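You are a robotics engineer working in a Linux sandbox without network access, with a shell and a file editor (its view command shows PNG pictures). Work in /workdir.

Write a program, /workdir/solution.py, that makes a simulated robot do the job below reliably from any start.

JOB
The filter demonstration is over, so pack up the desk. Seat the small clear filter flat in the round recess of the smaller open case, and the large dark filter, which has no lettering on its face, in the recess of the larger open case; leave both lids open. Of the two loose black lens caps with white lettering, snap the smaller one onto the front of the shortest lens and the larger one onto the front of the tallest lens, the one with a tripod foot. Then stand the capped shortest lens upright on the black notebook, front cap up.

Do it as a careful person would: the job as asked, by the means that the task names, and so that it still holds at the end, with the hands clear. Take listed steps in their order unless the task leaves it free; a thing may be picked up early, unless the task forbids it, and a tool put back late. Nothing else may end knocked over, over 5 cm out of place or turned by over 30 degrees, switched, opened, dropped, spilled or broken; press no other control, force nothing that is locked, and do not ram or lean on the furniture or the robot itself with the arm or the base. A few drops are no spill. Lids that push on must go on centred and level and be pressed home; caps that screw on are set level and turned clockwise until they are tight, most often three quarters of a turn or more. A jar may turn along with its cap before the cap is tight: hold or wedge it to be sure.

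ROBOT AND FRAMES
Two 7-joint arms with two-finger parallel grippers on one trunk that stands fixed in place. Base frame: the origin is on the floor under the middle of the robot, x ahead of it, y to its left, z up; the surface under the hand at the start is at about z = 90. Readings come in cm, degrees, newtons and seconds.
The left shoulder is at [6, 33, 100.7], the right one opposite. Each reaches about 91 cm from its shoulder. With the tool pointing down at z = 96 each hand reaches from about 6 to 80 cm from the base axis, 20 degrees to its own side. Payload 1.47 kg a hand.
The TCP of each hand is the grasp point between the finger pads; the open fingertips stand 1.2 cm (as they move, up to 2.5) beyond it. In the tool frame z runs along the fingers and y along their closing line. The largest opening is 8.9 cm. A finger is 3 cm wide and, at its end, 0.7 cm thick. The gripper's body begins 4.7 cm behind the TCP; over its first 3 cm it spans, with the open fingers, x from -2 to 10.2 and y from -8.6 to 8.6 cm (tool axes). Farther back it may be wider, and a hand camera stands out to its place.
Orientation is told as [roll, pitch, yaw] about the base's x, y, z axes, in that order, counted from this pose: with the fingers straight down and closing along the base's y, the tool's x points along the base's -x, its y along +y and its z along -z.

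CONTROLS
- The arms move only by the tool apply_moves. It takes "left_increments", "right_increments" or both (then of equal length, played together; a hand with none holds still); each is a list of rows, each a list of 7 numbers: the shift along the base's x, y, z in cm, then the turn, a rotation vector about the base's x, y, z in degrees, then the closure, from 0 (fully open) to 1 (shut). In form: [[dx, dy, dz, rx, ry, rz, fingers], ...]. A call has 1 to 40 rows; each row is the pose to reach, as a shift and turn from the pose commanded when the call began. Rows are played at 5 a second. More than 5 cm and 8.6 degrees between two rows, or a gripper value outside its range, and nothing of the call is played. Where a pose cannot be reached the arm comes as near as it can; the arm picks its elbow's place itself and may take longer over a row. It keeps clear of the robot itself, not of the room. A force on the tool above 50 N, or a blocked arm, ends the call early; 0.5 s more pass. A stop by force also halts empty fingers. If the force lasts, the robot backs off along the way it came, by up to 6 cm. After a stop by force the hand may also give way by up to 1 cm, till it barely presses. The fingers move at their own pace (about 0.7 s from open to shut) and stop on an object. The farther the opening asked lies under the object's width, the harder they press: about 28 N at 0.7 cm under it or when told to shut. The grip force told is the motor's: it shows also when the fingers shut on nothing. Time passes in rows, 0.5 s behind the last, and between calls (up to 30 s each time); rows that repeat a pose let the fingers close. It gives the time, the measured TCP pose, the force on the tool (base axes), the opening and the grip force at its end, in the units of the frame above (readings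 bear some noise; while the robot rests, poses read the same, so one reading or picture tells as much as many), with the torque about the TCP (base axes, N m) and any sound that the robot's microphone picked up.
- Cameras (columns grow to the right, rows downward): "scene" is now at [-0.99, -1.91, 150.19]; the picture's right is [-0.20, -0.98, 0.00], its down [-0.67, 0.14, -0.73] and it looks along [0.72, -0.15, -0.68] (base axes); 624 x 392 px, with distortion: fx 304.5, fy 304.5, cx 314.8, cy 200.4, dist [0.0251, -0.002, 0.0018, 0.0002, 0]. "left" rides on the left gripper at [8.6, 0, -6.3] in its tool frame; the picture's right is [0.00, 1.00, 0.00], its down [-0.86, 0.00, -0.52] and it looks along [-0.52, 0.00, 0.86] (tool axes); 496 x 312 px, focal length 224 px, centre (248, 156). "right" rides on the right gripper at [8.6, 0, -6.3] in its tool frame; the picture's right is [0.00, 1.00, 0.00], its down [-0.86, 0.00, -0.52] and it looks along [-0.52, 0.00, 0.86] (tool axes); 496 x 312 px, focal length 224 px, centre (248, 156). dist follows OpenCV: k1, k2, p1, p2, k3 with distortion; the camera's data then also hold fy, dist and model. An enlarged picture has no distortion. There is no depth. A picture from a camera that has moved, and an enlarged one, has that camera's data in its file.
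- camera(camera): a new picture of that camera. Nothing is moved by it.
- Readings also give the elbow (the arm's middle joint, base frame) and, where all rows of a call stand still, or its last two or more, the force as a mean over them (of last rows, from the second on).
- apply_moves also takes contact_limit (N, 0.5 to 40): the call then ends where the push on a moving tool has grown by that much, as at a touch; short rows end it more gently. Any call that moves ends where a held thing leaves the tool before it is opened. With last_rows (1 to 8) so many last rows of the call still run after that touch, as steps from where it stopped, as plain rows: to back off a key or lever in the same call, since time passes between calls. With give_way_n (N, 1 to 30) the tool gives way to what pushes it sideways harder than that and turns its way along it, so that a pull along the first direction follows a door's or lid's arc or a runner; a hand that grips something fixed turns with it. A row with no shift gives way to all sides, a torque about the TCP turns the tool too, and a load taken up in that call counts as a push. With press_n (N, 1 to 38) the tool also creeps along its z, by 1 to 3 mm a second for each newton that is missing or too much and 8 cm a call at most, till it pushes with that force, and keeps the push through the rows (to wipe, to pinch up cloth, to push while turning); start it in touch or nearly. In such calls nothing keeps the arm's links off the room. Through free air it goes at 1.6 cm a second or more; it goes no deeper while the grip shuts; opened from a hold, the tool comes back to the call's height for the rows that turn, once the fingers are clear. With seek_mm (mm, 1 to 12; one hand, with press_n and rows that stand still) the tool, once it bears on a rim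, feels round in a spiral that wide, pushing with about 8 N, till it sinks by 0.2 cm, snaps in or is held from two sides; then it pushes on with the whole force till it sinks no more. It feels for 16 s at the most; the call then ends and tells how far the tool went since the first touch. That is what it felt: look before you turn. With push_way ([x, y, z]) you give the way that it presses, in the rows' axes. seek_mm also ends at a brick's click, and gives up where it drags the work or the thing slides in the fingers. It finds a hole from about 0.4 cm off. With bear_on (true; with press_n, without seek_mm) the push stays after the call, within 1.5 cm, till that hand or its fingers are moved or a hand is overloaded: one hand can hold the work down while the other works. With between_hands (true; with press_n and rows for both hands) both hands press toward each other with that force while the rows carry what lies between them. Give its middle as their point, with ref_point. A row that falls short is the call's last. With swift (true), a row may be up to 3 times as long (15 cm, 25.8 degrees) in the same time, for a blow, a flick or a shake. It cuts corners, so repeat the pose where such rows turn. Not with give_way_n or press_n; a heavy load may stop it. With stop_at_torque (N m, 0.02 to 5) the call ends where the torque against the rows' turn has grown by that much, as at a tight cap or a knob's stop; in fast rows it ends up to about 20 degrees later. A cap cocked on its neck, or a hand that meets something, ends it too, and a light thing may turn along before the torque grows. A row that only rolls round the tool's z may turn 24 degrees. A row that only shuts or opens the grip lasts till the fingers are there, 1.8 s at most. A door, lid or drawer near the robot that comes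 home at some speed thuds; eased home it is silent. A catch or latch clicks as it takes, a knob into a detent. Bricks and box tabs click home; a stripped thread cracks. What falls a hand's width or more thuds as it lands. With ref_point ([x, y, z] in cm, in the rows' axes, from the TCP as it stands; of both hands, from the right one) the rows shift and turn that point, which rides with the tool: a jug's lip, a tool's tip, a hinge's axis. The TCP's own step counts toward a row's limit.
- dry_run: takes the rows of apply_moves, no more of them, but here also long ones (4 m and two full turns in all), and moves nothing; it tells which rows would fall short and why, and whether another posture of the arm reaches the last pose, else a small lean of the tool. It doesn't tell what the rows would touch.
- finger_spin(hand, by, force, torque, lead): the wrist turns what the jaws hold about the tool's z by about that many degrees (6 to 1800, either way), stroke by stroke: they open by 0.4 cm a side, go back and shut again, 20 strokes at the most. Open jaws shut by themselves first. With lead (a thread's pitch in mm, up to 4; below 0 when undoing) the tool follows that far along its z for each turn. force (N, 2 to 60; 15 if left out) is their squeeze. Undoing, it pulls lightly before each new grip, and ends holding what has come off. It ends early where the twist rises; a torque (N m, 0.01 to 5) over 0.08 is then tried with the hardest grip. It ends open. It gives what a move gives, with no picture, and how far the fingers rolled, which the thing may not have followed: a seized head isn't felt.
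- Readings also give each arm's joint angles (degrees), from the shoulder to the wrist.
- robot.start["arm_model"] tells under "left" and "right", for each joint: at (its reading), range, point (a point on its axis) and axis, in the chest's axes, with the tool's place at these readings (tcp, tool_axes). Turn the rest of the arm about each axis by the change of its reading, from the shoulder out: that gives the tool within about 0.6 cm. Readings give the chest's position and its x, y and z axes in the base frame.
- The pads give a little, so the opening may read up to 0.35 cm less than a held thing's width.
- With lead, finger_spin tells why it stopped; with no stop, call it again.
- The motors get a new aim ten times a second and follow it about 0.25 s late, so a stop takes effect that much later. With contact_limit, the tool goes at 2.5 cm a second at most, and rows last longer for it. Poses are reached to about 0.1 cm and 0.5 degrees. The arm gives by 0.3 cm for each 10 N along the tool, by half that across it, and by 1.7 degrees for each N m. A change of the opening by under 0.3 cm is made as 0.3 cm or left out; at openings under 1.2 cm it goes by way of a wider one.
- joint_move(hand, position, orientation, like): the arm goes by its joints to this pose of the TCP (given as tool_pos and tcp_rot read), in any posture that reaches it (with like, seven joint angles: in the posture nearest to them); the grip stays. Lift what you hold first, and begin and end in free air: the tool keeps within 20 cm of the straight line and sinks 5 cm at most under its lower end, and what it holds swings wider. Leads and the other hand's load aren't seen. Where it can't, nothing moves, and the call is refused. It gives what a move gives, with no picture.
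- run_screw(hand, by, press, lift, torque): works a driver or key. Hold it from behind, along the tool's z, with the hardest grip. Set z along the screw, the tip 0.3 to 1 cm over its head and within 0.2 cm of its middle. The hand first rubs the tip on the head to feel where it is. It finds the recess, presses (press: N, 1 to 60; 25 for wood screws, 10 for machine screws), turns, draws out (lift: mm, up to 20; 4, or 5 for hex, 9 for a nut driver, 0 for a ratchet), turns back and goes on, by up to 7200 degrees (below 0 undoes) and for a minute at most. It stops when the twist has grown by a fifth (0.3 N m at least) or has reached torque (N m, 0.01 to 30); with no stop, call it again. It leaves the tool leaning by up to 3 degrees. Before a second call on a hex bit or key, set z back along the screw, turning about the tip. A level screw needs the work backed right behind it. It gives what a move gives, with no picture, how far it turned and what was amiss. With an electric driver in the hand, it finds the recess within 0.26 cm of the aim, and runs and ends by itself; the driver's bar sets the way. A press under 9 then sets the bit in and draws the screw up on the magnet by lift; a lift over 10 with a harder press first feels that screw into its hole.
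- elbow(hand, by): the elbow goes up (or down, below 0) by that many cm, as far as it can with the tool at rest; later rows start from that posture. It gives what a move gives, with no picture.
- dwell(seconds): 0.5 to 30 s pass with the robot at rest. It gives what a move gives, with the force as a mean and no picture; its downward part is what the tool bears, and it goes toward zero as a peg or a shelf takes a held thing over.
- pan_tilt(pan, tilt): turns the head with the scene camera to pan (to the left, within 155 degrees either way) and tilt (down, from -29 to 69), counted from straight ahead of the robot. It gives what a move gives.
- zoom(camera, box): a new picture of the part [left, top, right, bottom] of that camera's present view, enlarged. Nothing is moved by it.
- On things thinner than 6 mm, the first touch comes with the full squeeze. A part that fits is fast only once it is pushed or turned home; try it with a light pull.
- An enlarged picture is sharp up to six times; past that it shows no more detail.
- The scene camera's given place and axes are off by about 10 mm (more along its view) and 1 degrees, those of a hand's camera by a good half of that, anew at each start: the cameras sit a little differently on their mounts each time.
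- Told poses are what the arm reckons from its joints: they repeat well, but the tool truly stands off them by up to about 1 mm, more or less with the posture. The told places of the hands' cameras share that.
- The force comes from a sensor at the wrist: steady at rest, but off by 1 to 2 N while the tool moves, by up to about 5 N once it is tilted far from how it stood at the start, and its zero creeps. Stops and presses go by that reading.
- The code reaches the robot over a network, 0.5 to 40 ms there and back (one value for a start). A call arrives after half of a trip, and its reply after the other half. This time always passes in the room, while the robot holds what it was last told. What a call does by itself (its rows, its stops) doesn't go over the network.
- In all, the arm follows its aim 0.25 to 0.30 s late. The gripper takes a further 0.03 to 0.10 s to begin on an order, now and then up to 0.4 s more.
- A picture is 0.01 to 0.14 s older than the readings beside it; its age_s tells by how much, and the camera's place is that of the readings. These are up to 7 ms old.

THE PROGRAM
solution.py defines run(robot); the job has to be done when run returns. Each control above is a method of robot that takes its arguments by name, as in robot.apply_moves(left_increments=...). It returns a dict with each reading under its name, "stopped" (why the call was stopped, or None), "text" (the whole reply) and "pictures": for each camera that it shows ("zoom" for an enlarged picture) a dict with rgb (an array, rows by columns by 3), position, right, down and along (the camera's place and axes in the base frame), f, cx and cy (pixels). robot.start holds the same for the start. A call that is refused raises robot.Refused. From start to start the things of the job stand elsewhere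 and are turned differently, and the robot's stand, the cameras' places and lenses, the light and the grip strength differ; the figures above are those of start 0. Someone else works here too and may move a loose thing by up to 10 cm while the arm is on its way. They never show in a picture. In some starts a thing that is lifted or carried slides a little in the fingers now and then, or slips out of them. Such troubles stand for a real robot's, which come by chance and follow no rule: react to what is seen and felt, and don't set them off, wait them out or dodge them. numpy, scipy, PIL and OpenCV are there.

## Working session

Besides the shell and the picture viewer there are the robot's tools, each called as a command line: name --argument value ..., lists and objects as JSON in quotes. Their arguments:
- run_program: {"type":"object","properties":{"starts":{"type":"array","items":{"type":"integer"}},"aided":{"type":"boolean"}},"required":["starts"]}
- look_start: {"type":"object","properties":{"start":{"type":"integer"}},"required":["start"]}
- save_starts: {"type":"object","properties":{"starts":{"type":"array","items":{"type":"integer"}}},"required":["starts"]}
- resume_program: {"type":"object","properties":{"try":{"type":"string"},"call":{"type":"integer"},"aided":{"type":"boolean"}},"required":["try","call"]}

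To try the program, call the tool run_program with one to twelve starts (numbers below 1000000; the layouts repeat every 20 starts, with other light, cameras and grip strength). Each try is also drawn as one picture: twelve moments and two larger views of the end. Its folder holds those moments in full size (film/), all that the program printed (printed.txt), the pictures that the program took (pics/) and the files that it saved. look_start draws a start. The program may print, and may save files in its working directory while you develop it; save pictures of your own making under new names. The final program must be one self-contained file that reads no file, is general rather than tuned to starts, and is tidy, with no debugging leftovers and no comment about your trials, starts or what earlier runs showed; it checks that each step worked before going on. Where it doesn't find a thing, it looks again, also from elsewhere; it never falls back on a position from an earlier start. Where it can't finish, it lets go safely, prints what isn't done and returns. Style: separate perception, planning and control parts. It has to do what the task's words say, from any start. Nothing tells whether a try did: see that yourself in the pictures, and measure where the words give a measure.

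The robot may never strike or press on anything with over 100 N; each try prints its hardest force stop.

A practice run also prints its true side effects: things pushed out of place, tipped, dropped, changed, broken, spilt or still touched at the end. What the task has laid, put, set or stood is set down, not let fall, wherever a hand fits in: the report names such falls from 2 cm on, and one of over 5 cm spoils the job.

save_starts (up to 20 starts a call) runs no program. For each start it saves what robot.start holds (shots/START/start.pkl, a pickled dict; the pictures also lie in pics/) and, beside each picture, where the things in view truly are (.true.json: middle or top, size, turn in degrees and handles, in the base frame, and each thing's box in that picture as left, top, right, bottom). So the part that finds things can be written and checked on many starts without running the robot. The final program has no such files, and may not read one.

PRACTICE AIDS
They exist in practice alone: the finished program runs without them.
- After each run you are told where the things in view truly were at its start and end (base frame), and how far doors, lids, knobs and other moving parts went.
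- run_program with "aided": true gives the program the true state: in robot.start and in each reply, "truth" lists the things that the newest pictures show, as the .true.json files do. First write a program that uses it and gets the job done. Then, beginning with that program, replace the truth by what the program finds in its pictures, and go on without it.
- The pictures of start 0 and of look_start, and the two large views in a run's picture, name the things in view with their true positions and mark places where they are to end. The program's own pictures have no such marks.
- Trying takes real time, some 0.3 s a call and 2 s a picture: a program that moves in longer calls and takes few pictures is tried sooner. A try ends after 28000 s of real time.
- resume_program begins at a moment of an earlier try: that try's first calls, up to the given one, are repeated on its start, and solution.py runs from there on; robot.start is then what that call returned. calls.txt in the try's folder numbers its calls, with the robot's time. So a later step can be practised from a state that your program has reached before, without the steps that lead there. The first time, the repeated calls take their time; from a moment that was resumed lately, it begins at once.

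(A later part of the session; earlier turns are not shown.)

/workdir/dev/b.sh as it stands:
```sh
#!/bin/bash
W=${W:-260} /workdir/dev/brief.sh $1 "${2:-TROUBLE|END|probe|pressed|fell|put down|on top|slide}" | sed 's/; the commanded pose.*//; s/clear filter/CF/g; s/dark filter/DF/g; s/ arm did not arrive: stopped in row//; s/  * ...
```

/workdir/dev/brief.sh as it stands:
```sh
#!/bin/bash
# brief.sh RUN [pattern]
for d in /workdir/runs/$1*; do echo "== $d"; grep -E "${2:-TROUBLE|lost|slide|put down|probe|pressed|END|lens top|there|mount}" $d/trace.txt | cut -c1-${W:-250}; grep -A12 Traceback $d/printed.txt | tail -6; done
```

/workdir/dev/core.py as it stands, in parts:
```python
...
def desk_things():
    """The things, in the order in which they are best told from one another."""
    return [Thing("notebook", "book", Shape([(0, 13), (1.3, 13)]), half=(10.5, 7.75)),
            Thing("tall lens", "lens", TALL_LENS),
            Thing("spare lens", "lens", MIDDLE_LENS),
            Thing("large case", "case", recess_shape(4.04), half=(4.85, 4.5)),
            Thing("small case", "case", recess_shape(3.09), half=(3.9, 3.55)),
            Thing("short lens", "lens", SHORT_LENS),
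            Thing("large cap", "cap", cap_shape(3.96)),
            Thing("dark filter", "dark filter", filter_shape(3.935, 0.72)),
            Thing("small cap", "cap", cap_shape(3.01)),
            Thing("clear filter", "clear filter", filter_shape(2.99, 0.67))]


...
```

run_program --starts '[1069,1078,1072,1061,1065,1066,1070,1073,1067,1076]' --aided true

```text
start 1069: the program ran to its end; ended at 1005 s after 661 calls; force stops 0; side effects: none; picture: runs/059_start1069/film.png
truly, at the start (base frame, cm): 58mm UV filter middle [18.3, 47.3, 90.3], turned 4.0 degrees; 58mm UV filter case top [30.8, 71.1, 90.3], turned 175.0 degrees; 77mm polarizing filter middle [33.2, 36.1, 90.2], turned -45.0 degrees; 77mm polarizing filter case top [43.8, 46.7, 90.3], turned 135.0 degrees; standard prime lens middle [48.8, 33.2, 93.6], turned -45.0 degrees; telephoto zoom lens middle [22.6, 65.0, 101.5], turned -45.0 degrees; standard prime rear cap middle [48.8, 33.2, 90.7], turned -45.0 degrees; notebook middle [65.0, 23.7, 90.6], turned -142.0 degrees; telephoto lens focus ring middle [22.6, 65.0, 107.3], turned to 0.0 degrees (shut 0.0, open 110.0); standard prime front cap middle [43.1, 23.3, 90.4], turned -45.0 degrees; 77mm polarizer ring middle [33.2, 36.1, 90.6], turned to -0.0 degrees (shut 0.0, open 360.0); telephoto lens zoom ring middle [22.6, 65.0, 102.5], turned to 0.0 degrees (shut 0.0, open 80.0); standard lens focus ring middle [48.8, 33.2, 94.9], turned to 0.0 degrees (shut 0.0, open 110.0); tripod collar middle [23.6, 64.1, 97.2], turned to 0.0 degrees (shut 0.0, open 90.0)
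truly, at the end (base frame, cm): 58mm UV filter middle [33.5, 72.2, 90.7], turned 40.0 degrees; 58mm UV filter case top [33.5, 72.3, 90.3], turned 175.0 degrees; 77mm polarizing filter middle [43.8, 46.7, 90.5], turned -14.0 degrees; 77mm polarizing filter case top [43.9, 46.7, 90.3], turned 135.0 degrees; standard prime lens middle [64.1, 24.2, 94.9], turned -44.0 degrees; telephoto zoom lens middle [22.7, 65.0, 101.5], turned -45.0 degrees; standard prime rear cap middle [64.1, 24.2, 92.0], turned -44.0 degrees; notebook middle [65.0, 23.7, 90.6], turned -142.0 degrees; telephoto zoom front cap middle [22.7, 65.0, 112.3], turned 71.0 degrees; telephoto lens focus ring middle [22.7, 65.0, 107.3], turned to 0.0 degrees (shut 0.0, open 110.0); telephoto lens zoom ring middle [22.7, 65.0, 102.5], turned to 0.0 degrees (shut 0.0, open 80.0); tripod collar middle [23.7, 64.1, 97.2], turned to 0.0 degrees (shut 0.0, open 90.0); telephoto zoom rear cap middle [22.7, 65.0, 90.7], turned -45.0 degrees; 58mm UV filter case middle [33.5, 72.3, 90.4], turned 175.0 degrees
truly, parts that move: telephoto lens focus ring turns from 0 (shut) to 110 (open) degrees: 0 at the start, 0 to 0 on the way, 0 at the end; 77mm polarizer ring turns from 0 (shut) to 360 (open) degrees: -0 at the start, -0.2 to -0 on the way, -0.2 at the end; telephoto lens zoom ring turns from 0 (shut) to 80 (open) degrees: 0 at the start, 0 to 0 on the way, 0 at the end; standard lens focus ring turns from 0 (shut) to 110 (open) degrees: 0 at the start, 0 to 0 on the way, 0 at the end; tripod collar turns from 0 (shut) to 90 (open) degrees: 0 at the start, 0 to 0 on the way, 0 at the end; 77mm polarizing filter case lid turns from 0 (shut) to 175 (open) degrees: 175 at the start, 175 to 175 on the way, 175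 at the end; 58mm UV filter case lid turns from 0 (shut) to 175 (open) degrees: 175 at the start, 175 to 175 on the way, 175 at the end; 58mm neutral density filter case lid turns from 0 (shut) to 175 (open) degrees: -0 at the start, -0 to -0 on the way, -0 at the end
cpu 24 pics 111

start 1078: the program ran to its end; ended at 906 s after 586 calls; force stops 0; side effects: none; picture: runs/059_start1078/film.png
truly, at the start (base frame, cm): 58mm UV filter middle [42.0, 0.7, 90.3], turned -147.0 degrees; 58mm UV filter case top [64.4, -5.5, 90.3], turned -176.0 degrees; 77mm polarizing filter middle [39.0, -13.0, 90.2], turned -90.0 degrees; 77mm polarizing filter case top [54.0, -12.8, 90.6], turned 91.0 degrees; standard prime lens middle [48.0, -26.0, 93.6], turned -90.0 degrees; telephoto zoom lens middle [52.0, 15.0, 101.5], turned -90.0 degrees; standard prime rear cap middle [48.0, -26.0, 90.7], turned -90.0 degrees; notebook middle [52.0, -43.0, 90.6], turned -90.0 degrees; telephoto lens focus ring middle [52.0, 15.0, 107.3], turned to 0.0 degrees (shut 0.0, open 110.0); telephoto lens zoom ring middle [52.0, 15.0, 102.5], turned to 0.0 degrees (shut 0.0, open 80.0); tripod collar middle [52.0, 13.6, 97.2], turned to 0.0 degrees (shut 0.0, open 90.0); standard lens focus ring middle [48.0, -26.0, 94.9], turned to 0.0 degrees (shut 0.0, open 110.0); standard prime front cap middle [37.0, -29.0, 90.4], turned -90.0 degrees; 77mm polarizer ring middle [39.0, -13.0, 90.6], turned to -0.0 degrees (shut 0.0, open 360.0); telephoto zoom front cap middle [38.0, 15.0, 90.4], turned -90.0 degrees; telephoto zoom rear cap middle [52.0, 15.0, 90.7], turned -90.0 degrees
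truly, at the end (base frame, cm): 58mm UV filter middle [64.5, -5.4, 90.7], turned -94.0 degrees; 58mm UV filter case top [64.5, -5.4, 90.3], turned -176.0 degrees; 77mm polarizing filter middle [52.5, -16.5, 90.5], turned -75.0 degrees; 77mm polarizing filter case top [52.5, -16.5, 90.3], turned 91.0 degrees; standard prime lens middle [52.1, -43.1, 94.9], turned -92.0 degrees; telephoto zoom lens middle [52.0, 15.0, 101.5], turned -90.0 degrees; standard prime rear cap middle [52.1, -43.1, 92.0], turned -92.0 degrees; notebook middle [52.0, -43.0, 90.6], turned -90.0 degrees
truly, parts that move: telephoto lens focus ring turns from 0 (shut) to 110 (open) degrees: 0 at the start, 0 to 0 on the way, 0 at the end; telephoto lens zoom ring turns from 0 (shut) to 80 (open) degrees: 0 at the start, 0 to 0 on the way, 0 at the end; tripod collar turns from 0 (shut) to 90 (open) degrees: 0 at the start, 0 to 0 on the way, 0 at the end; standard lens focus ring turns from 0 (shut) to 110 (open) degrees: 0 at the start, 0 to 0.1 on the way, 0.1 at the end; 77mm polarizer ring turns from 0 (shut) to 360 (open) degrees: -0 at the start, -0 to 0.2 on the way, 0.2 at the end; 58mm UV filter case lid turns from 0 (shut) to 175 (open) degrees: 175 at the start, 175 to 175 on the way, 175 at the end; 77mm polarizing filter case lid turns from 0 (shut) to 175 (open) degrees: 175 at the start, 161.9 to 175 on the way, 175 at the end; 58mm neutral density filter case lid turns from 0 (shut) to 175 (open) degrees: -0 at the start, -0 to -0 on the way, -0 at the end
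cpu 26 pics 93

start 1072: the program ran to its end; ended at 832 s after 547 calls; force stops 0; side effects: none; picture: runs/059_start1072/film.png
truly, at the start (base frame, cm): 58mm UV filter middle [48.7, -1.8, 90.3], turned -75.0 degrees; 58mm UV filter case top [42.2, 7.9, 90.3], turned 84.0 degrees; 77mm polarizing filter middle [49.0, -8.0, 90.6], turned -90.0 degrees; 77mm polarizing filter case top [64.0, -8.0, 90.3], turned 90.0 degrees; standard prime lens middle [58.0, -21.0, 93.6], turned -90.0 degrees; telephoto zoom lens middle [62.0, 20.0, 101.5], turned -90.0 degrees; standard prime rear cap middle [58.0, -21.0, 90.7], turned -90.0 degrees; notebook middle [62.0, -38.0, 90.6], turned -90.0 degrees; telephoto lens focus ring middle [62.0, 20.0, 107.3], turned to 0.0 degrees (shut 0.0, open 110.0); 58mm UV filter case middle [42.2, 7.9, 90.4], turned 84.0 degrees; telephoto lens zoom ring middle [62.0, 20.0, 102.5], turned to 0.0 degrees (shut 0.0, open 80.0); 58mm UV filter case lid middle [50.0, 7.1, 90.5], turned to 175.0 degrees (shut 0.0, open 175.0); 77mm polarizer ring middle [49.0, -8.0, 91.0], turned to 0.0 degrees (shut 0.0, open 360.0); telephoto zoom front cap middle [48.0, 20.0, 90.4], turned -90.0 degrees; standard prime front cap middle [47.0, -24.0, 90.4], turned -90.0 degrees
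truly, at the end (base frame, cm): 58mm UV filter middle [42.2, 7.9, 90.7], turned -72.0 degrees; 58mm UV filter case top [42.2, 7.9, 90.3], turned 84.0 degrees; 77mm polarizing filter middle [64.0, -8.0, 90.5], turned -89.0 degrees; 77mm polarizing filter case top [64.0, -8.0, 90.3], turned 90.0 degrees; standard prime lens middle [62.3, -38.0, 94.9], turned -88.0 degrees; telephoto zoom lens middle [62.0, 19.9, 101.5], turned -90.0 degrees; standard prime rear cap middle [62.3, -38.0, 92.0], turned -88.0 degrees; notebook middle [62.0, -38.0, 90.6], turned -90.0 degrees
truly, parts that move: telephoto lens focus ring turns from 0 (shut) to 110 (open) degrees: 0 at the start, 0 to 0 on the way, 0 at the end; telephoto lens zoom ring turns from 0 (shut) to 80 (open) degrees: 0 at the start, 0 to 0 on the way, 0 at the end; 58mm UV filter case lid turns from 0 (shut) to 175 (open) degrees: 175 at the start, 175 to 175 on the way, 175 at the end; 77mm polarizer ring turns from 0 (shut) to 360 (open) degrees: 0 at the start, -0.7 to 0 on the way, -0.6 at the end; tripod collar turns from 0 (shut) to 90 (open) degrees: 0 at the start, 0 to 0 on the way, 0 at the end; standard lens focus ring turns from 0 (shut) to 110 (open) degrees: 0 at the start, 0 to 0 on the way, 0 at the end; 77mm polarizing filter case lid turns from 0 (shut) to 175 (open) degrees: 175 at the start, 175 to 175 on the way, 175 at the end; focus hold button slides from 0 (shut) to 1 (open) mm: -0 at the start, -0 to -0 on the way, -0 at the end
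cpu 17 pics 78

start 1061: the program ran to its end; ended at 1931 s after 1243 calls; force stops 0; side effects: none; picture: runs/059_start1061/film.png
truly, at the start (base frame, cm): 58mm UV filter middle [40.9, 9.9, 90.3], turned 38.0 degrees; 58mm UV filter case top [57.7, 16.7, 90.3], turned 83.0 degrees; 77mm polarizing filter middle [44.0, 2.0, 90.2], turned -90.0 degrees; 77mm polarizing filter case top [59.0, 2.0, 90.3], turned 90.0 degrees; standard prime lens middle [53.0, -11.0, 93.6], turned -90.0 degrees; telephoto zoom lens middle [57.0, 30.0, 101.5], turned -90.0 degrees; standard prime rear cap middle [53.0, -11.0, 90.7], turned -90.0 degrees; notebook middle [57.0, -28.0, 90.6], turned -90.0 degrees; standard lens focus ring middle [53.0, -11.0, 94.9], turned to 0.0 degrees (shut 0.0, open 110.0); standard prime front cap middle [42.0, -14.0, 90.4], turned -90.0 degrees; 77mm polarizer ring middle [44.0, 2.0, 90.6], turned to -0.0 degrees (shut 0.0, open 360.0); telephoto lens focus ring middle [57.0, 30.0, 107.3], turned to 0.0 degrees (shut 0.0, open 110.0); telephoto lens zoom ring middle [57.0, 30.0, 102.5], turned to 0.0 degrees (shut 0.0, open 80.0); telephoto zoom front cap middle [43.0, 30.0, 90.4], turned -90.0 degrees; 77mm polarizing filter case middle [59.0, 2.0, 90.4], turned 90.0 degrees; tripod collar middle [57.0, 28.6, 97.2], turned to 0.0 degrees (shut 0.0, open 90.0)
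truly, at the end (base frame, cm): 58mm UV filter middle [56.7, 13.9, 90.7], turned 11.0 degrees; 58mm UV filter case top [56.7, 13.9, 90.3], turned 83.0 degrees; 77mm polarizing filter middle [59.0, 1.9, 90.5], turned -123.0 degrees; 77mm polarizing filter case top [59.1, 1.9, 90.3], turned 90.0 degrees; standard prime lens middle [57.2, -28.0, 94.9], turned -89.0 degrees; telephoto zoom lens middle [57.1, 30.0, 101.5], turned -90.0 degrees; standard prime rear cap middle [57.2, -28.0, 92.0], turned -89.0 degrees; notebook middle [57.0, -28.0, 90.6], turned -90.0 degrees
truly, parts that move: standard lens focus ring turns from 0 (shut) to 110 (open) degrees: 0 at the start, 0 to 0 on the way, 0 at the end; 77mm polarizer ring turns from 0 (shut) to 360 (open) degrees: -0 at the start, -6.5 to -0 on the way, -6.5 at the end; telephoto lens focus ring turns from 0 (shut) to 110 (open) degrees: 0 at the start, 0 to 0 on the way, 0 at the end; telephoto lens zoom ring turns from 0 (shut) to 80 (open) degrees: 0 at the start, 0 to 0 on the way, 0 at the end; tripod collar turns from 0 (shut) to 90 (open) degrees: 0 at the start, 0 to 0 on the way, 0 at the end; 58mm UV filter case lid turns from 0 (shut) to 175 (open) degrees: 175 at the start, 175 to 175 on the way, 175 at the end; 77mm polarizing filter case lid turns from 0 (shut) to 175 (open) degrees: 175 at the start, 175 to 175 on the way, 175 at the end; 58mm neutral density filter case lid turns from 0 (shut) to 175 (open) degrees: -0 at the start, -0 to -0 on the way, -0 at the end
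cpu 34 pics 172

start 1065: the program ran to its end; ended at 866 s after 537 calls; force stops 0; side effects: none; picture: runs/059_start1065/film.png
truly, at the start (base frame, cm): 58mm UV filter middle [32.8, 3.6, 90.3], turned 166.0 degrees; 58mm UV filter case top [55.9, 14.8, 90.3], turned 65.0 degrees; 77mm polarizing filter middle [39.0, -3.0, 90.2], turned -90.0 degrees; 77mm polarizing filter case top [54.0, -3.0, 90.3], turned 90.0 degrees; standard prime lens middle [48.0, -16.0, 93.6], turned -90.0 degrees; telephoto zoom lens middle [52.0, 25.0, 101.5], turned -90.0 degrees; standard prime rear cap middle [48.0, -16.0, 90.7], turned -90.0 degrees; notebook middle [52.0, -33.0, 90.6], turned -90.0 degrees; telephoto lens focus ring middle [52.0, 25.0, 107.3], turned to 0.0 degrees (shut 0.0, open 110.0); telephoto lens zoom ring middle [52.0, 25.0, 102.5], turned to 0.0 degrees (shut 0.0, open 80.0); standard lens focus ring middle [48.0, -16.0, 94.9], turned to 0.0 degrees (shut 0.0, open 110.0); tripod collar middle [52.0, 23.6, 97.2], turned to 0.0 degrees (shut 0.0, open 90.0); standard prime front cap middle [37.0, -19.0, 90.4], turned -90.0 degrees; 77mm polarizer ring middle [39.0, -3.0, 90.6], turned to -0.0 degrees (shut 0.0, open 360.0); telephoto zoom front cap middle [38.0, 25.0, 90.4], turned -90.0 degrees
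truly, at the end (base frame, cm): 58mm UV filter middle [57.5, 10.7, 90.7], turned -158.0 degrees; 58mm UV filter case top [57.5, 10.8, 90.3], turned 66.0 degrees; 77mm polarizing filter middle [54.0, -3.1, 90.5], turned -60.0 degrees; 77mm polarizing filter case top [54.0, -3.0, 90.3], turned 90.0 degrees; standard prime lens middle [52.2, -33.0, 94.9], turned -92.0 degrees; telephoto zoom lens middle [52.1, 25.0, 101.5], turned -90.0 degrees; standard prime rear cap middle [52.2, -33.0, 92.0], turned -92.0 degrees; notebook middle [52.0, -33.0, 90.6], turned -90.0 degrees
truly, parts that move: telephoto lens focus ring turns from 0 (shut) to 110 (open) degrees: 0 at the start, 0 to 0 on the way, 0 at the end; telephoto lens zoom ring turns from 0 (shut) to 80 (open) degrees: 0 at the start, 0 to 0 on the way, 0 at the end; standard lens focus ring turns from 0 (shut) to 110 (open) degrees: 0 at the start, 0 to 0 on the way, 0 at the end; tripod collar turns from 0 (shut) to 90 (open) degrees: 0 at the start, 0 to 0 on the way, 0 at the end; 77mm polarizer ring turns from 0 (shut) to 360 (open) degrees: -0 at the start, -0.1 to -0 on the way, -0.1 at the end; 58mm UV filter case lid turns from 0 (shut) to 175 (open) degrees: 175 at the start, 175 to 175 on the way, 175 at the end; 77mm polarizing filter case lid turns from 0 (shut) to 175 (open) degrees: 175 at the start, 175 to 175 on the way, 175 at the end; 58mm neutral density filter case lid turns from 0 (shut) to 175 (open) degrees: -0 at the start, -0 to -0 on the way, -0 at the end
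cpu 19 pics 81

start 1066: the program ran to its end; ended at 1698 s after 1100 calls; force stops 0; side effects: none; picture: runs/059_start1066/film.png
truly, at the start (base frame, cm): 58mm UV filter middle [39.4, 10.6, 90.3], turned 168.0 degrees; 58mm UV filter case top [62.4, 14.8, 90.3], turned 168.0 degrees; 77mm polarizing filter middle [39.0, -8.0, 90.2], turned -90.0 degrees; 77mm polarizing filter case top [54.0, -8.0, 90.3], turned 90.0 degrees; standard prime lens middle [48.0, -21.0, 93.6], turned -90.0 degrees; telephoto zoom lens middle [52.0, 20.0, 101.5], turned -90.0 degrees; standard prime rear cap middle [48.0, -21.0, 90.7], turned -90.0 degrees; notebook middle [52.0, -38.0, 90.6], turned -90.0 degrees; telephoto lens focus ring middle [52.0, 20.0, 107.3], turned to 0.0 degrees (shut 0.0, open 110.0); telephoto lens zoom ring middle [52.0, 20.0, 102.5], turned to 0.0 degrees (shut 0.0, open 80.0); tripod collar middle [52.0, 18.6, 97.2], turned to 0.0 degrees (shut 0.0, open 90.0); telephoto zoom front cap middle [38.0, 20.0, 90.4], turned -90.0 degrees; telephoto zoom rear cap middle [52.0, 20.0, 90.7], turned -90.0 degrees; 77mm polarizer ring middle [39.0, -8.0, 90.6], turned to -0.0 degrees (shut 0.0, open 360.0); standard lens focus ring middle [48.0, -21.0, 94.9], turned to 0.0 degrees (shut 0.0, open 110.0); 58mm UV filter case middle [62.4, 14.8, 90.4], turned 168.0 degrees
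truly, at the end (base frame, cm): 58mm UV filter middle [65.2, 14.7, 90.7], turned 99.0 degrees; 58mm UV filter case top [65.2, 14.7, 90.3], turned 168.0 degrees; 77mm polarizing filter middle [54.1, -7.9, 90.5], turned -85.0 degrees; 77mm polarizing filter case top [54.1, -7.9, 90.3], turned 91.0 degrees; standard prime lens middle [52.1, -38.1, 94.9], turned -92.0 degrees; telephoto zoom lens middle [52.0, 20.0, 101.5], turned -90.0 degrees; standard prime rear cap middle [52.1, -38.1, 92.0], turned -92.0 degrees; notebook middle [52.0, -38.0, 90.6], turned -90.0 degrees
truly, parts that move: telephoto lens focus ring turns from 0 (shut) to 110 (open) degrees: 0 at the start, 0 to 0 on the way, 0 at the end; telephoto lens zoom ring turns from 0 (shut) to 80 (open) degrees: 0 at the start, 0 to 0 on the way, 0 at the end; tripod collar turns from 0 (shut) to 90 (open) degrees: 0 at the start, 0 to 0 on the way, 0 at the end; 77mm polarizer ring turns from 0 (shut) to 360 (open) degrees: -0 at the start, -21.5 to -0 on the way, -20.4 at the end; standard lens focus ring turns from 0 (shut) to 110 (open) degrees: 0 at the start, 0 to 0 on the way, 0 at the end; 77mm polarizing filter case lid turns from 0 (shut) to 175 (open) degrees: 175 at the start, 175 to 175 on the way, 175 at the end; 58mm UV filter case lid turns from 0 (shut) to 175 (open) degrees: 175 at the start, 175 to 175 on the way, 175 at the end; 58mm polarizing filter case lid turns from 0 (shut) to 175 (open) degrees: -0 at the start, -0 to -0 on the way, -0 at the end
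cpu 36 pics 155

start 1070: the program ran to its end; ended at 855 s after 573 calls; force stops 0; side effects: none; picture: runs/059_start1070/film.png
truly, at the start (base frame, cm): 58mm UV filter middle [33.0, 0.8, 90.3], turned -57.0 degrees; 58mm UV filter case top [57.1, 13.2, 90.3], turned -34.0 degrees; 77mm polarizing filter middle [34.0, -8.0, 90.2], turned -90.0 degrees; 77mm polarizing filter case top [49.0, -8.0, 90.3], turned 90.0 degrees; standard prime lens middle [43.0, -21.0, 93.6], turned -90.0 degrees; telephoto zoom lens middle [47.0, 20.0, 101.5], turned -90.0 degrees; standard prime rear cap middle [43.0, -21.0, 90.7], turned -90.0 degrees; notebook middle [46.9, -39.2, 90.6], turned 168.0 degrees; telephoto lens focus ring middle [47.0, 20.0, 107.3], turned to 0.0 degrees (shut 0.0, open 110.0); telephoto lens zoom ring middle [47.0, 20.0, 102.5], turned to 0.0 degrees (shut 0.0, open 80.0); standard lens focus ring middle [43.0, -21.0, 94.9], turned to 0.0 degrees (shut 0.0, open 110.0); tripod collar middle [47.0, 18.6, 97.2], turned to 0.0 degrees (shut 0.0, open 90.0); telephoto zoom front cap middle [33.0, 20.0, 90.4], turned -90.0 degrees; standard prime front cap middle [32.0, -24.0, 90.4], turned -90.0 degrees; 77mm polarizer ring middle [34.0, -8.0, 90.6], turned to -0.0 degrees (shut 0.0, open 360.0); telephoto zoom rear cap middle [47.0, 20.0, 90.7], turned -90.0 degrees
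truly, at the end (base frame, cm): 58mm UV filter middle [60.1, 13.2, 90.7], turned 14.0 degrees; 58mm UV filter case top [60.1, 13.2, 90.3], turned -34.0 degrees; 77mm polarizing filter middle [49.0, -7.9, 90.5], turned -102.0 degrees; 77mm polarizing filter case top [49.1, -8.0, 90.3], turned 90.0 degrees; standard prime lens middle [46.8, -38.9, 94.9], turned -86.0 degrees; telephoto zoom lens middle [47.0, 20.0, 101.5], turned -90.0 degrees; standard prime rear cap middle [46.8, -38.9, 92.0], turned -86.0 degrees; notebook middle [46.9, -39.2, 90.6], turned 168.0 degrees
truly, parts that move: telephoto lens focus ring turns from 0 (shut) to 110 (open) degrees: 0 at the start, 0 to 0 on the way, 0 at the end; telephoto lens zoom ring turns from 0 (shut) to 80 (open) degrees: 0 at the start, 0 to 0 on the way, 0 at the end; standard lens focus ring turns from 0 (shut) to 110 (open) degrees: 0 at the start, 0 to 0 on the way, 0 at the end; tripod collar turns from 0 (shut) to 90 (open) degrees: 0 at the start, 0 to 0 on the way, 0 at the end; 77mm polarizer ring turns from 0 (shut) to 360 (open) degrees: -0 at the start, -0.8 to -0 on the way, -0.7 at the end; 58mm UV filter case lid turns from 0 (shut) to 175 (open) degrees: 175 at the start, 175 to 175 on the way, 175 at the end; wide lens focus ring turns from 0 (shut) to 110 (open) degrees: 0 at the start, 0 to 0 on the way, 0 at the end; 77mm polarizing filter case lid turns from 0 (shut) to 175 (open) degrees: 175 at the start, 175 to 175 on the way, 175 at the end
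cpu 22 pics 87

start 1073: the program ran to its end; ended at 880 s after 563 calls; force stops 0; side effects: none; picture: runs/059_start1073/film.png
truly, at the start (base frame, cm): 58mm UV filter middle [36.7, 8.2, 90.3], turned 56.0 degrees; 58mm UV filter case top [55.4, 24.2, 90.3], turned -98.0 degrees; 77mm polarizing filter middle [39.2, 6.9, 90.9], turned -90.0 degrees; 77mm polarizing filter case top [54.0, 7.0, 90.3], turned 90.0 degrees; standard prime lens middle [48.0, -6.0, 93.6], turned -90.0 degrees; telephoto zoom lens middle [52.0, 35.0, 101.5], turned -90.0 degrees; standard prime rear cap middle [48.0, -6.0, 90.7], turned -90.0 degrees; notebook middle [52.4, -24.1, 90.6], turned 17.0 degrees; telephoto lens focus ring middle [52.0, 35.0, 107.3], turned to 0.0 degrees (shut 0.0, open 110.0); telephoto lens zoom ring middle [52.0, 35.0, 102.5], turned to 0.0 degrees (shut 0.0, open 80.0); standard lens focus ring middle [48.0, -6.0, 94.9], turned to 0.0 degrees (shut 0.0, open 110.0); tripod collar middle [52.0, 33.6, 97.2], turned to 0.0 degrees (shut 0.0, open 90.0); standard prime front cap middle [37.0, -9.0, 90.4], turned -90.0 degrees; telephoto zoom front cap middle [38.0, 35.0, 90.4], turned -90.0 degrees; 77mm polarizer ring middle [39.2, 6.9, 91.3], turned to -0.0 degrees (shut 0.0, open 360.0); 58mm UV filter case lid middle [47.6, 25.3, 90.5], turned to 175.0 degrees (shut 0.0, open 175.0)
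truly, at the end (base frame, cm): 58mm UV filter middle [56.9, 20.3, 90.7], turned 82.0 degrees; 58mm UV filter case top [57.0, 20.3, 90.3], turned -99.0 degrees; 77mm polarizing filter middle [54.0, 7.0, 90.5], turned -48.0 degrees; 77mm polarizing filter case top [54.0, 7.0, 90.3], turned 90.0 degrees; standard prime lens middle [53.0, -24.0, 94.9], turned -92.0 degrees; telephoto zoom lens middle [52.0, 34.9, 101.5], turned -90.0 degrees; standard prime rear cap middle [53.0, -24.0, 92.0], turned -92.0 degrees; notebook middle [52.4, -24.1, 90.6], turned 17.0 degrees
truly, parts that move: telephoto lens focus ring turns from 0 (shut) to 110 (open) degrees: 0 at the start, 0 to 0 on the way, 0 at the end; telephoto lens zoom ring turns from 0 (shut) to 80 (open) degrees: 0 at the start, 0 to 0 on the way, 0 at the end; standard lens focus ring turns from 0 (shut) to 110 (open) degrees: 0 at the start, 0 to 0 on the way, 0 at the end; tripod collar turns from 0 (shut) to 90 (open) degrees: 0 at the start, 0 to 0 on the way, 0 at the end; 77mm polarizer ring turns from 0 (shut) to 360 (open) degrees: -0 at the start, -7.8 to -0 on the way, -7.8 at the end; 58mm UV filter case lid turns from 0 (shut) to 175 (open) degrees: 175 at the start, 175 to 175 on the way, 175 at the end; 77mm polarizing filter case lid turns from 0 (shut) to 175 (open) degrees: 175 at the start, 175 to 175 on the way, 175 at the end; 58mm neutral density filter case lid turns from 0 (shut) to 175 (open) degrees: -0 at the start, -0 to -0 on the way, -0 at the end
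cpu 21 pics 85

start 1067: the program ran to its end; ended at 1174 s after 729 calls; force stops 0; side effects: none; picture: runs/059_start1067/film.png
truly, at the start (base frame, cm): 58mm UV filter middle [39.7, 3.7, 90.3], turned -165.0 degrees; 58mm UV filter case top [72.5, 11.3, 90.7], turned -43.0 degrees; 77mm polarizing filter middle [44.0, -3.0, 90.2], turned -90.0 degrees; 77mm polarizing filter case top [58.9, -3.1, 90.6], turned 91.0 degrees; standard prime lens middle [53.0, -16.0, 93.6], turned -90.0 degrees; telephoto zoom lens middle [57.0, 25.0, 101.5], turned -90.0 degrees; standard prime rear cap middle [53.0, -16.0, 90.7], turned -90.0 degrees; notebook middle [57.0, -33.0, 90.6], turned -90.0 degrees; telephoto lens focus ring middle [57.0, 25.0, 107.3], turned to 0.0 degrees (shut 0.0, open 110.0); telephoto lens zoom ring middle [57.0, 25.0, 102.5], turned to 0.0 degrees (shut 0.0, open 80.0); tripod collar middle [57.0, 23.6, 97.2], turned to 0.0 degrees (shut 0.0, open 90.0); telephoto zoom front cap middle [43.0, 25.0, 90.4], turned -90.0 degrees; standard prime front cap middle [42.0, -19.0, 90.4], turned -90.0 degrees; 77mm polarizer ring middle [44.0, -3.0, 90.6], turned to 0.0 degrees (shut 0.0, open 360.0); standard lens focus ring middle [53.0, -16.0, 94.9], turned to 0.0 degrees (shut 0.0, open 110.0); telephoto zoom rear cap middle [57.0, 25.0, 90.7], turned -90.0 degrees
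truly, at the end (base frame, cm): 58mm UV filter middle [69.9, 14.6, 90.7], turned -124.0 degrees; 58mm UV filter case top [70.0, 14.6, 90.3], turned -41.0 degrees; 77mm polarizing filter middle [56.3, -5.6, 90.5], turned -91.0 degrees; 77mm polarizing filter case top [56.2, -5.6, 90.3], turned 104.0 degrees; standard prime lens middle [57.2, -32.9, 94.9], turned -90.0 degrees; telephoto zoom lens middle [57.0, 25.0, 101.5], turned -90.0 degrees; standard prime rear cap middle [57.2, -32.9, 92.0], turned -90.0 degrees; notebook middle [57.0, -33.0, 90.6], turned -90.0 degrees
truly, parts that move: telephoto lens focus ring turns from 0 (shut) to 110 (open) degrees: 0 at the start, 0 to 0 on the way, 0 at the end; telephoto lens zoom ring turns from 0 (shut) to 80 (open) degrees: 0 at the start, 0 to 0 on the way, 0 at the end; tripod collar turns from 0 (shut) to 90 (open) degrees: 0 at the start, 0 to 0 on the way, 0 at the end; 77mm polarizer ring turns from 0 (shut) to 360 (open) degrees: 0 at the start, -0.4 to 0 on the way, -0.2 at the end; standard lens focus ring turns from 0 (shut) to 110 (open) degrees: 0 at the start, 0 to 0 on the way, 0 at the end; 77mm polarizing filter case lid turns from 0 (shut) to 175 (open) degrees: 175 at the start, 169.7 to 175 on the way, 175 at the end; 58mm UV filter case lid turns from 0 (shut) to 175 (open) degrees: 175 at the start, 175 to 175 on the way, 175 at the end; 58mm neutral density filter case lid turns from 0 (shut) to 175 (open) degrees: -0 at the start, -0 to -0 on the way, -0 at the end
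cpu 38 pics 119

start 1076: the program ran to its end; ended at 1919 s after 1175 calls; force stops 0; side effects: none; picture: runs/059_start1076/film.png
truly, at the start (base frame, cm): 58mm UV filter middle [36.8, -8.5, 90.3], turned 44.0 degrees; 58mm UV filter case top [62.5, 3.0, 90.7], turned -16.0 degrees; 77mm polarizing filter middle [39.2, -8.0, 90.9], turned -89.0 degrees; 77mm polarizing filter case top [54.0, -8.1, 90.9], turned 90.0 degrees; standard prime lens middle [48.0, -21.0, 93.6], turned -90.0 degrees; telephoto zoom lens middle [52.0, 20.0, 101.5], turned -90.0 degrees; standard prime rear cap middle [48.0, -21.0, 90.7], turned -90.0 degrees; notebook middle [52.0, -38.0, 90.6], turned -90.0 degrees; telephoto lens focus ring middle [52.0, 20.0, 107.3], turned to 0.0 degrees (shut 0.0, open 110.0); telephoto lens zoom ring middle [52.0, 20.0, 102.5], turned to 0.0 degrees (shut 0.0, open 80.0); standard lens focus ring middle [48.0, -21.0, 94.9], turned to 0.0 degrees (shut 0.0, open 110.0); tripod collar middle [52.0, 18.6, 97.2], turned to 0.0 degrees (shut 0.0, open 90.0); 77mm polarizer ring middle [39.2, -8.0, 91.3], turned to 0.0 degrees (shut 0.0, open 360.0); telephoto zoom front cap middle [38.0, 20.0, 90.4], turned -90.0 degrees; standard prime front cap middle [37.0, -24.0, 90.4], turned -90.0 degrees; telephoto zoom rear cap middle [52.0, 20.0, 90.7], turned -90.0 degrees
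truly, at the end (base frame, cm): 58mm UV filter middle [64.1, 6.8, 90.7], turned 42.0 degrees; 58mm UV filter case top [64.0, 6.8, 90.3], turned -15.0 degrees; 77mm polarizing filter middle [54.0, -12.3, 90.5], turned -102.0 degrees; 77mm polarizing filter case top [54.0, -12.3, 90.3], turned 89.0 degrees; standard prime lens middle [52.1, -38.0, 94.9], turned -92.0 degrees; telephoto zoom lens middle [52.0, 19.9, 101.5], turned -90.0 degrees; standard prime rear cap middle [52.1, -38.0, 92.0], turned -92.0 degrees; notebook middle [52.0, -38.0, 90.6], turned -90.0 degrees
truly, parts that move: telephoto lens focus ring turns from 0 (shut) to 110 (open) degrees: 0 at the start, 0 to 0 on the way, 0 at the end; telephoto lens zoom ring turns from 0 (shut) to 80 (open) degrees: 0 at the start, 0 to 0 on the way, 0 at the end; standard lens focus ring turns from 0 (shut) to 110 (open) degrees: 0 at the start, 0 to 0 on the way, 0 at the end; tripod collar turns from 0 (shut) to 90 (open) degrees: 0 at the start, 0 to 0 on the way, 0 at the end; 77mm polarizer ring turns from 0 (shut) to 360 (open) degrees: 0 at the start, -0.3 to 4.5 on the way, 4.3 at the end; 58mm UV filter case lid turns from 0 (shut) to 175 (open) degrees: 175 at the start, 175 to 175 on the way, 175 at the end; 77mm polarizing filter case lid turns from 0 (shut) to 175 (open) degrees: 175 at the start, 175 to 175 on the way, 175 at the end; 58mm polarizing filter case lid turns from 0 (shut) to 175 (open) degrees: -0 at the start, -0 to -0 on the way, -0 at the end
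cpu 41 pics 165
```

```bash
cd /workdir; W=190 dev/b.sh 059 'TROUBLE|END|fell|slide|on top' | sed 's/END.*CF: /END /; s/small cap/SC/g; s/large cap/LC/g; s/short lens/SL/g'
```

```text
== 059_start1061
242s #33 slide small case [57.7 16.7 t0 z90.0 y83.0] [-1.1 -2.8 0. ] [0. 0. 0.] left (merit 4.02 yaw 92 lean 30)
453s #48 TROUBLE the CF did not lie flat in its recess
651s #62 TROUBLE the CF did not lie flat in its recess
891s #83 TROUBLE the left hand lost what it held
892s #83 fell DF [56.7 1.4 t2 z90.5 y-71.0] [57. 2. 90.] [57.1 2. 96.2]
910s #86 on top DF [56.7 1.4 t2 z90.5 y-71.0] large case [56.70859629 1.87317609 90.36878917]
1088s #100 TROUBLE the DF did not lie flat in its recess
1197s #110 TROUBLE the right hand lost what it held
1198s #110 fell DF [56.4 0.5 t0 z90.7 y-90.0] [57.5 0.5 90. ] [57.5 0.5 96.1]
1216s #113 on top DF [56.4 0.5 t0 z90.7 y-90.0] large case [5.64892021e+01 4.68174666e-02 9.03567668e+01]
1332s #126 TROUBLE the right hand lost what it held
1333s #126 fell DF [44.4 0.6 t0 z90.0 y-94.0] [44.4 0.4 90. ] [44.4 0.4 95.4]
1604s #149 TROUBLE the SC did not snap on
END [0. 0. 0.3] t0/0 z[90.3, 91.0] | DF: [0. 0. 0.1] t0/0 z[90.3, 90.8] | SC: [0. 0. 2.9] t0/0 z[97.4, 98.2] | LC: [-0.1 0. 10.8] t0/0 z[112.0, 1
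== 059_start1065
249s #35 slide small case [55.9 14.8 t0 z90.0 y65.0] [ 1.6 -3.9 0. ] [0. 0. 0.] right (merit 0.55 yaw 124 lean 30)
END [ 0. -0.1 0.3] t0/0 z[90.3, 91.0] | DF: [ 0. -0.1 0.1] t0/0 z[90.3, 90.8] | SC: [0. 0. 2.9] t0/0 z[97.4, 98.2] | LC: [ 0. 0. 10.8] t0/0 z[11
== 059_start1066
249s #34 slide small case [62.4 14.8 t0 z90.0 y168.0] [3. 0. 0.] [0. 0. 0.] left (merit 3.78 yaw 122 lean 15)
445s #49 TROUBLE the CF did not lie flat in its recess
744s #71 TROUBLE the DF did not lie flat in its recess
890s #82 TROUBLE the right hand lost what it held
891s #82 fell DF [53.3 -7.9 t3 z90.3 y-82.0] [54. -7.9 90. ] [54. -7.9 93.6]
910s #85 on top DF [53.3 -7.9 t3 z90.3 y-82.0] large case [53.74742989 -7.87598631 90.29738644]
1052s #98 TROUBLE the right hand lost what it held
1053s #98 fell DF [41.6 -8.2 t0 z90.0 y-72.0] [41.6 -8.2 90. ] [41.6 -8.2 95.5]
1070s #101 on top DF [41.6 -8.2 t0 z90.0 y-72.0] large case None
1208s #115 TROUBLE the DF did not lie flat in its recess
1216s #115 TROUBLE the right hand lost what it held
1218s #115 fell DF [41.9 -8.0 t0 z90.0 y-79.0] [42. -7.9 90. ] [42. -8. 93.7]
1236s #118 on top DF [41.9 -8.0 t0 z90.0 y-79.0] large case None
END [0. 0. 0.3] t0/0 z[90.3, 91.0] | DF: [0. 0. 0.1] t0/0 z[90.3, 90.8] | SC: [0. 0. 2.9] t0/0 z[97.4, 98.2] | LC: [ 0. 0. 10.8] t0/0 z[112.0, 1
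== 059_start1067
306s #46 slide small case [72.5 11.3 t5 z90.0 y-43.0] [-1.1 2.8 0. ] [0. 0. 0.] left (merit 3.63 yaw 212 lean 15)
374s #53 slide small case [71.3 14.0 t5 z90.0 y-41.0] [-1.4 0.6 0. ] [-1.1 2.8 0. ] left (merit 3.85 yaw 164 lean 0)
434s #60 slide large case [57.4 -2.9 t2 z90.0 y103.0] [-1.1 -2.8 0. ] [-1.6 0.2 0. ] right (merit 4.19 yaw 220 lean 0)
572s #74 TROUBLE the fingers did not get down beside the CF
END [-0.1 0. 0.3] t0/0 z[90.3, 91.0] | DF: [0.1 0. 0.1] t0/0 z[90.3, 90.8] | SC: [0. 0. 2.9] t0/0 z[97.4, 98.2] | LC: [ 0. 0. 10.8] t0/0 z[112.0
== 059_start1069
203s #32 slide small case [30.8 71.1 t0 z90.0 y175.0] [2.8 1.1 0. ] [0. 0. 0.] left (merit 3.32 yaw 217 lean 15)
403s #54 TROUBLE the fingers did not get down beside the DF
694s #80 TROUBLE the left hand lost what it held
695s #80 fell LC [17.2 58.7 t0 z90.0 y-25.0] [21.3 61.7 90.1] [ 21.3 61.6 117.7]
711s #83 on top LC [17.2 58.7 t0 z90.0 y-25.0] tall lens None
725s #86 on top LC [17.2 58.7 t0 z90.0 y-25.0] spare lens None
820s #96 TROUBLE neither hand could take the LC straight to the tall lens
END [ 0. -0.1 0.3] t0/0 z[90.3, 91.0] | DF: [0. 0. 0.1] t0/0 z[90.3, 90.8] | SC: [0. 0. 2.9] t0/0 z[97.4, 98.2] | LC: [ 0. 0. 10.8] t0/0 z[112.0
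== 059_start1070
281s #41 slide small case [57.1 13.2 t0 z90.0 y-34.0] [3. 0. 0.] [0. 0. 0.] left (merit 4.40 yaw 159 lean 15)
END [0. 0. 0.3] t0/0 z[90.3, 91.0] | DF: [-0.1 0.1 0.1] t0/0 z[90.3, 90.8] | SC: [0. 0. 2.9] t0/0 z[97.4, 98.2] | LC: [ 0. 0. 10.8] t0/0 z[112.0
== 059_start1072
END [0. 0. 0.3] t0/0 z[90.3, 91.0] | DF: [0. 0. 0.1] t0/0 z[90.3, 90.8] | SC: [0. 0. 2.9] t0/0 z[97.4, 98.2] | LC: [ 0. 0. 10.8] t0/0 z[112.0, 1
== 059_start1073
293s #39 slide small case [55.4 24.2 t0 z90.0 y-98.0] [ 1.6 -3.9 0. ] [0. 0. 0.] left (merit 2.66 yaw 120 lean 30)
END [-0.1 0. 0.3] t0/0 z[90.3, 91.0] | DF: [0. 0. 0.1] t0/0 z[90.3, 90.8] | SC: [0. 0. 2.9] t0/0 z[97.4, 98.2] | LC: [ 0. 0. 10.8] t0/0 z[112.0
== 059_start1076
318s #42 slide large case [54.0 -8.1 t5 z90.0 y90.0] [-0. -4.2 0. ] [0. 0. 0.] right (merit 4.40 yaw 208 lean 0)
381s #49 slide small case [62.5 3.0 t5 z90.0 y-15.0] [1.6 3.9 0. ] [-0. -0. 0.] left (merit 4.10 yaw 152 lean 0)
683s #71 TROUBLE the fingers missed the DF
818s #82 TROUBLE the DF did not lie flat in its recess
991s #93 TROUBLE the DF did not lie flat in its recess
1186s #104 TROUBLE the DF did not lie flat in its recess
1414s #122 TROUBLE the right hand lost what it held
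1416s #122 fell SC [45.9 -20.9 t0 z96.3 y-91.0] [ 46.3 -20.1 90. ] [ 46.3 -20.1 101.8]
1433s #125 on top SC [45.9 -20.9 t0 z96.3 y-91.0] SL [ 45.91648288 -20.78111847 96.03912823]
1666s #144 TROUBLE the left hand lost what it held
1667s #144 fell LC [51.8 19.8 t2 z112.0 y-83.0] [51.9 20.2 90. ] [ 51.9 20.3 114.7]
1684s #147 on top LC [52.0 19.9 t0 z112.1 y-83.0] tall lens [ 52.06346241 19.99144407 111.97758554]
END [0.1 0. 0.3] t0/0 z[90.3, 91.0] | DF: [0. 0. 0.1] t0/0 z[90.3, 90.8] | SC: [0. 0. 2.9] t0/0 z[97.4, 98.2] | LC: [ 0. 0. 10.8] t0/0 z[112.0, 1
== 059_start1078
246s #37 slide large case [54.0 -12.8 t4 z90.0 y91.0] [-1.6 -3.9 0. ] [0. 0. 0.] right (merit 4.29 yaw 223 lean 0)
467s #59 TROUBLE the fingers missed the DF
END [0. 0. 0.3] t0/0 z[90.3, 91.0] | DF: [0. 0. 0.1] t0/0 z[90.3, 90.8] | SC: [0. 0. 2.9] t0/0 z[97.4, 98.2] | LC: [ 0. 0. 10.9] t0/0 z[112.0, 1
```

```bash
cd /workdir && for s in 1061 1066 1076; do echo == $s; grep -E "probe|touches|did not lie|true-grip|missed the" runs/059_start$s/trace.txt | grep -vE "cap|lens" | cut -c1-330 | sed 's/clear filter/CF/; s/dark filter/DF/'; done; grep -h probe runs/059*/trace.txt | awk '{print $NF}' | sort -n | tr '\n' ' '
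```

```text
== 1061
361s #48    true-grip [ 0.02 -0.04 -0.03] tilt 0
421s #48 touches CF [[-0.09, 0.07, 0.08], [-0.05, 0.06, 0.07], [-0.04, -0.12, 0.1], [0.07, -0.04, 0.12], [0.07, 0.06, 0.11], [-0.17, 0.21, 0.32], [-0.26, -0.07, 0.28], [-0.18, -0.18, 0.29], [0.08, -0.23, 0.3], [0.21, -0.25, 0.32], [0.28, 0.01, 0.31], [0.17, 0.16, 0.3], [-0.04, 0.27, 0.3]] -> [-0.06  0.    0.09]
443s #48 probe CF 0.39 0.82 0.13
453s #48 TROUBLE the CF did not lie flat in its recess
562s #62    true-grip [ 0.02 -0.04 -0.02] tilt 1
621s #62 touches CF [[0.02, 0.03, 0.04], [-0.09, 0.05, 0.03], [-0.13, -0.03, -0.0], [0.09, -0.1, 0.03], [0.09, 0.09, 0.04], [-0.19, 0.11, 0.21], [-0.19, 0.03, 0.19], [-0.21, -0.21, 0.24], [0.01, -0.23, 0.25], [0.23, -0.12, 0.2], [0.2, -0.03, 0.04], [0.16, 0.18, 0.12], [-0.02, 0.28, 0.32]] -> [-0.04 -0.03  0.02]
641s #62 probe CF 0.35 0.77 0.14
651s #62 TROUBLE the CF did not lie flat in its recess
791s #76    true-grip [-0.03  0.    0.01] tilt 0
820s #76 touches CF [[0.01, -0.06, 0.02], [-0.1, 0.11, 0.08], [-0.05, -0.14, 0.07], [0.11, -0.08, 0.01], [0.04, 0.06, 0.04]] -> [ 0.05 -0.03  0.03]
837s #76 probe CF 0.37 0.69 0.03
1031s #100    true-grip [-0.03  0.06 -0.04] tilt 1
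1057s #100 touches DF [[0.04, 0.06, 0.03], [-0.07, -0.0, 0.09], [0.0, -0.14, 0.15], [0.12, 0.02, 0.15], [-0.04, 0.08, 0.15]] -> [0.04 0.06 0.03]
1077s #100 probe DF 0.35 0.83 0.14
1088s #100 TROUBLE the DF did not lie flat in its recess
1423s #141    true-grip [ 0.11 -0.03 -0.09] tilt 0
1448s #141 touches DF [[0.01, -0.08, 0.05], [-0.04, -0.07, -0.01], [0.08, -0.06, 0.07], [0.06, 0.04, -0.01], [-0.05, 0.09, -0.04]] -> [-0.01  0.02 -0.02]
1469s #141 probe DF 0.38 0.76 0.05
1529s #149    true-grip [ 0.05 -0.05 -0.06] tilt 0
1683s #157    true-grip [0.06 0.05 0.03] tilt 0
1804s #165    true-grip [ 0.   -0.01 -0.05] tilt 0
1905s #171    true-grip [ 0.09 -0.07 -0.06] tilt 0
== 1066
394s #49    true-grip [ 0.   -0.03  0.07] tilt 1
419s #49 touches CF [[0.06, 0.03, -0.0], [-0.04, 0.11, 0.01], [-0.12, -0.06, 0.09], [0.0, -0.09, 0.1], [0.12, 0.08, 0.33]] -> [0.01 0.07 0.  ]
435s #49 probe CF 0.34 0.76 0.13
445s #49 TROUBLE the CF did not lie flat in its recess
561s #63    true-grip [ 0.    0.03 -0.03] tilt 0
594s #63 touches CF [[0.1, -0.03, 0.07], [-0.06, 0.07, -0.0], [-0.11, -0.01, 0.01], [0.11, -0.19, 0.08], [0.04, 0.09, 0.08]] -> [-0.08  0.03  0.  ]
614s #63 probe CF 0.32 0.64 0.03
684s #71    true-grip [-0.   -0.05 -0.05] tilt 1
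708s #71 touches DF [[0.06, -0.05, 0.05], [-0.15, -0.07, 0.09], [0.08, -0.04, 0.15], [0.12, 0.02, 0.05], [-0.03, 0.14, 0.07]] -> [0.05 0.03 0.06]
733s #71 probe DF 0.40 0.85 0.11
744s #71 TROUBLE the DF did not lie flat in its recess
831s #82    true-grip [-0.   -0.04  0.07] tilt 0
859s #82 touches DF [[-0.05, 0.05, -0.0], [-0.07, -0.1, 0.09], [0.14, -0.06, 0.1], [0.01, 0.09, -0.0], [-0.12, 0.03, 0.02]] -> [-0.05  0.06  0.01]
879s #82 probe DF 0.36 0.79 0.09
1156s #115    true-grip [-0.06 -0.02  0.06] tilt 0
1181s #115 touches DF [[0.02, -0.02, 0.02], [-0.08, -0.1, -0.02], [0.09, -0.07, 0.1], [0.12, 0.1, 0.1], [-0.17, 0.1, 0.07]] -> [-0.08 -0.1  -0.02]
1197s #115 probe DF 0.37 0.82 0.11
1208s #115 TROUBLE the DF did not lie flat in its recess
1347s #132    true-grip [-0.07  0.01 -0.02] tilt 0
1373s #132 touches DF [[0.02, 0.04, -0.03], [-0.09, -0.1, 0.05], [0.08, -0.08, 0.1], [0.02, 0.14, 0.04], [-0.11, 0.06, 0.07]] -> [ 0.02  0.04 -0.03]
1392s #132 probe DF 0.35 0.75 0.05
1449s #140    true-grip [-0.02  0.04  0.07] tilt 0
1567s #148    true-grip [ 0.08  0.03 -0.02] tilt 1
1672s #154    true-grip [-0.11  0.01 -0.05] tilt 0
== 1076
546s #64    true-grip [ 0.11  0.07 -0.01] tilt 1
571s #64 touches CF [[0.05, 0.0, 0.02], [-0.03, 0.13, 0.06], [-0.11, -0.05, 0.08], [-0.03, -0.15, 0.06], [0.13, 0.06, 0.07]] -> [0.05 0.   0.02]
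597s #64 probe CF 0.31 0.60 0.00
683s #71 TROUBLE the fingers missed the DF
762s #82    true-grip [-0.09  0.02 -0.04] tilt 0
788s #82 touches DF [[0.02, -0.0, 0.04], [-0.08, -0.09, 0.05], [0.04, -0.1, 0.08], [0.1, 0.11, 0.29], [-0.08, 0.06, 0.05]] -> [-0.04 -0.01  0.04]
807s #82 probe DF 0.35 0.81 0.13
818s #82 TROUBLE the DF did not lie flat in its recess
936s #93    true-grip [-0.11 -0.02 -0.08] tilt 0
960s #93 touches DF [[0.03, 0.0, 0.04], [-0.09, -0.13, 0.02], [0.04, -0.12, 0.05], [0.14, 0.13, 0.27], [-0.12, 0.06, 0.09]] -> [-0.01 -0.08  0.04]
981s #93 probe DF 0.38 0.84 0.12
991s #93 TROUBLE the DF did not lie flat in its recess
1108s #104    true-grip [-0.03 -0.05  0.05] tilt 0
1158s #104 touches DF [[0.0, 0.08, 0.17], [-0.08, -0.1, 0.14], [0.08, -0.1, 0.17], [0.09, 0.08, 0.17], [-0.07, 0.11, 0.17], [-0.16, -0.15, 0.37], [-0.01, -0.3, 0.37], [0.13, -0.18, 0.33], [0.26, -0.02, 0.38], [0.2, 0.19, 0.4], [0.0, 0.15, 0.38], [-0.2, 0.19, 0.38], [-0.19, 0.01, 0.34]] -> [0.01 0.01 0.17]
1175s #104 probe DF 0.35 0.80 0.11
1186s #104 TROUBLE the DF did not lie flat in its recess
1304s #115    true-grip [ 0.    0.01 -0.03] tilt 0
1331s #115 touches DF [[-0.02, 0.04, 0.01], [-0.04, -0.12, 0.05], [0.06, -0.11, 0.06], [0.08, 0.09, 0.08], [-0.01, 0.1, 0.06]] -> [-0.02  0.04  0.01]
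1351s #115 probe DF 0.34 0.74 0.06
1535s #136    true-grip [-0.06 -0.03 -0.07] tilt 0
1657s #144    true-grip [ 0.09  0.03 -0.03] tilt 0
1790s #158    true-grip [0.03 0.05 0.05] tilt 0
1892s #164    true-grip [-0.07  0.01 -0.01] tilt 0
0.00 0.00 0.00 0.02 0.02 0.03 0.03 0.03 0.03 0.03 0.03 0.04 0.04 0.04 0.04 0.04 0.05 0.05 0.05 0.06 0.09 0.11 0.11 0.11 0.12 0.13 0.13 0.13 0.14 0.14 
```

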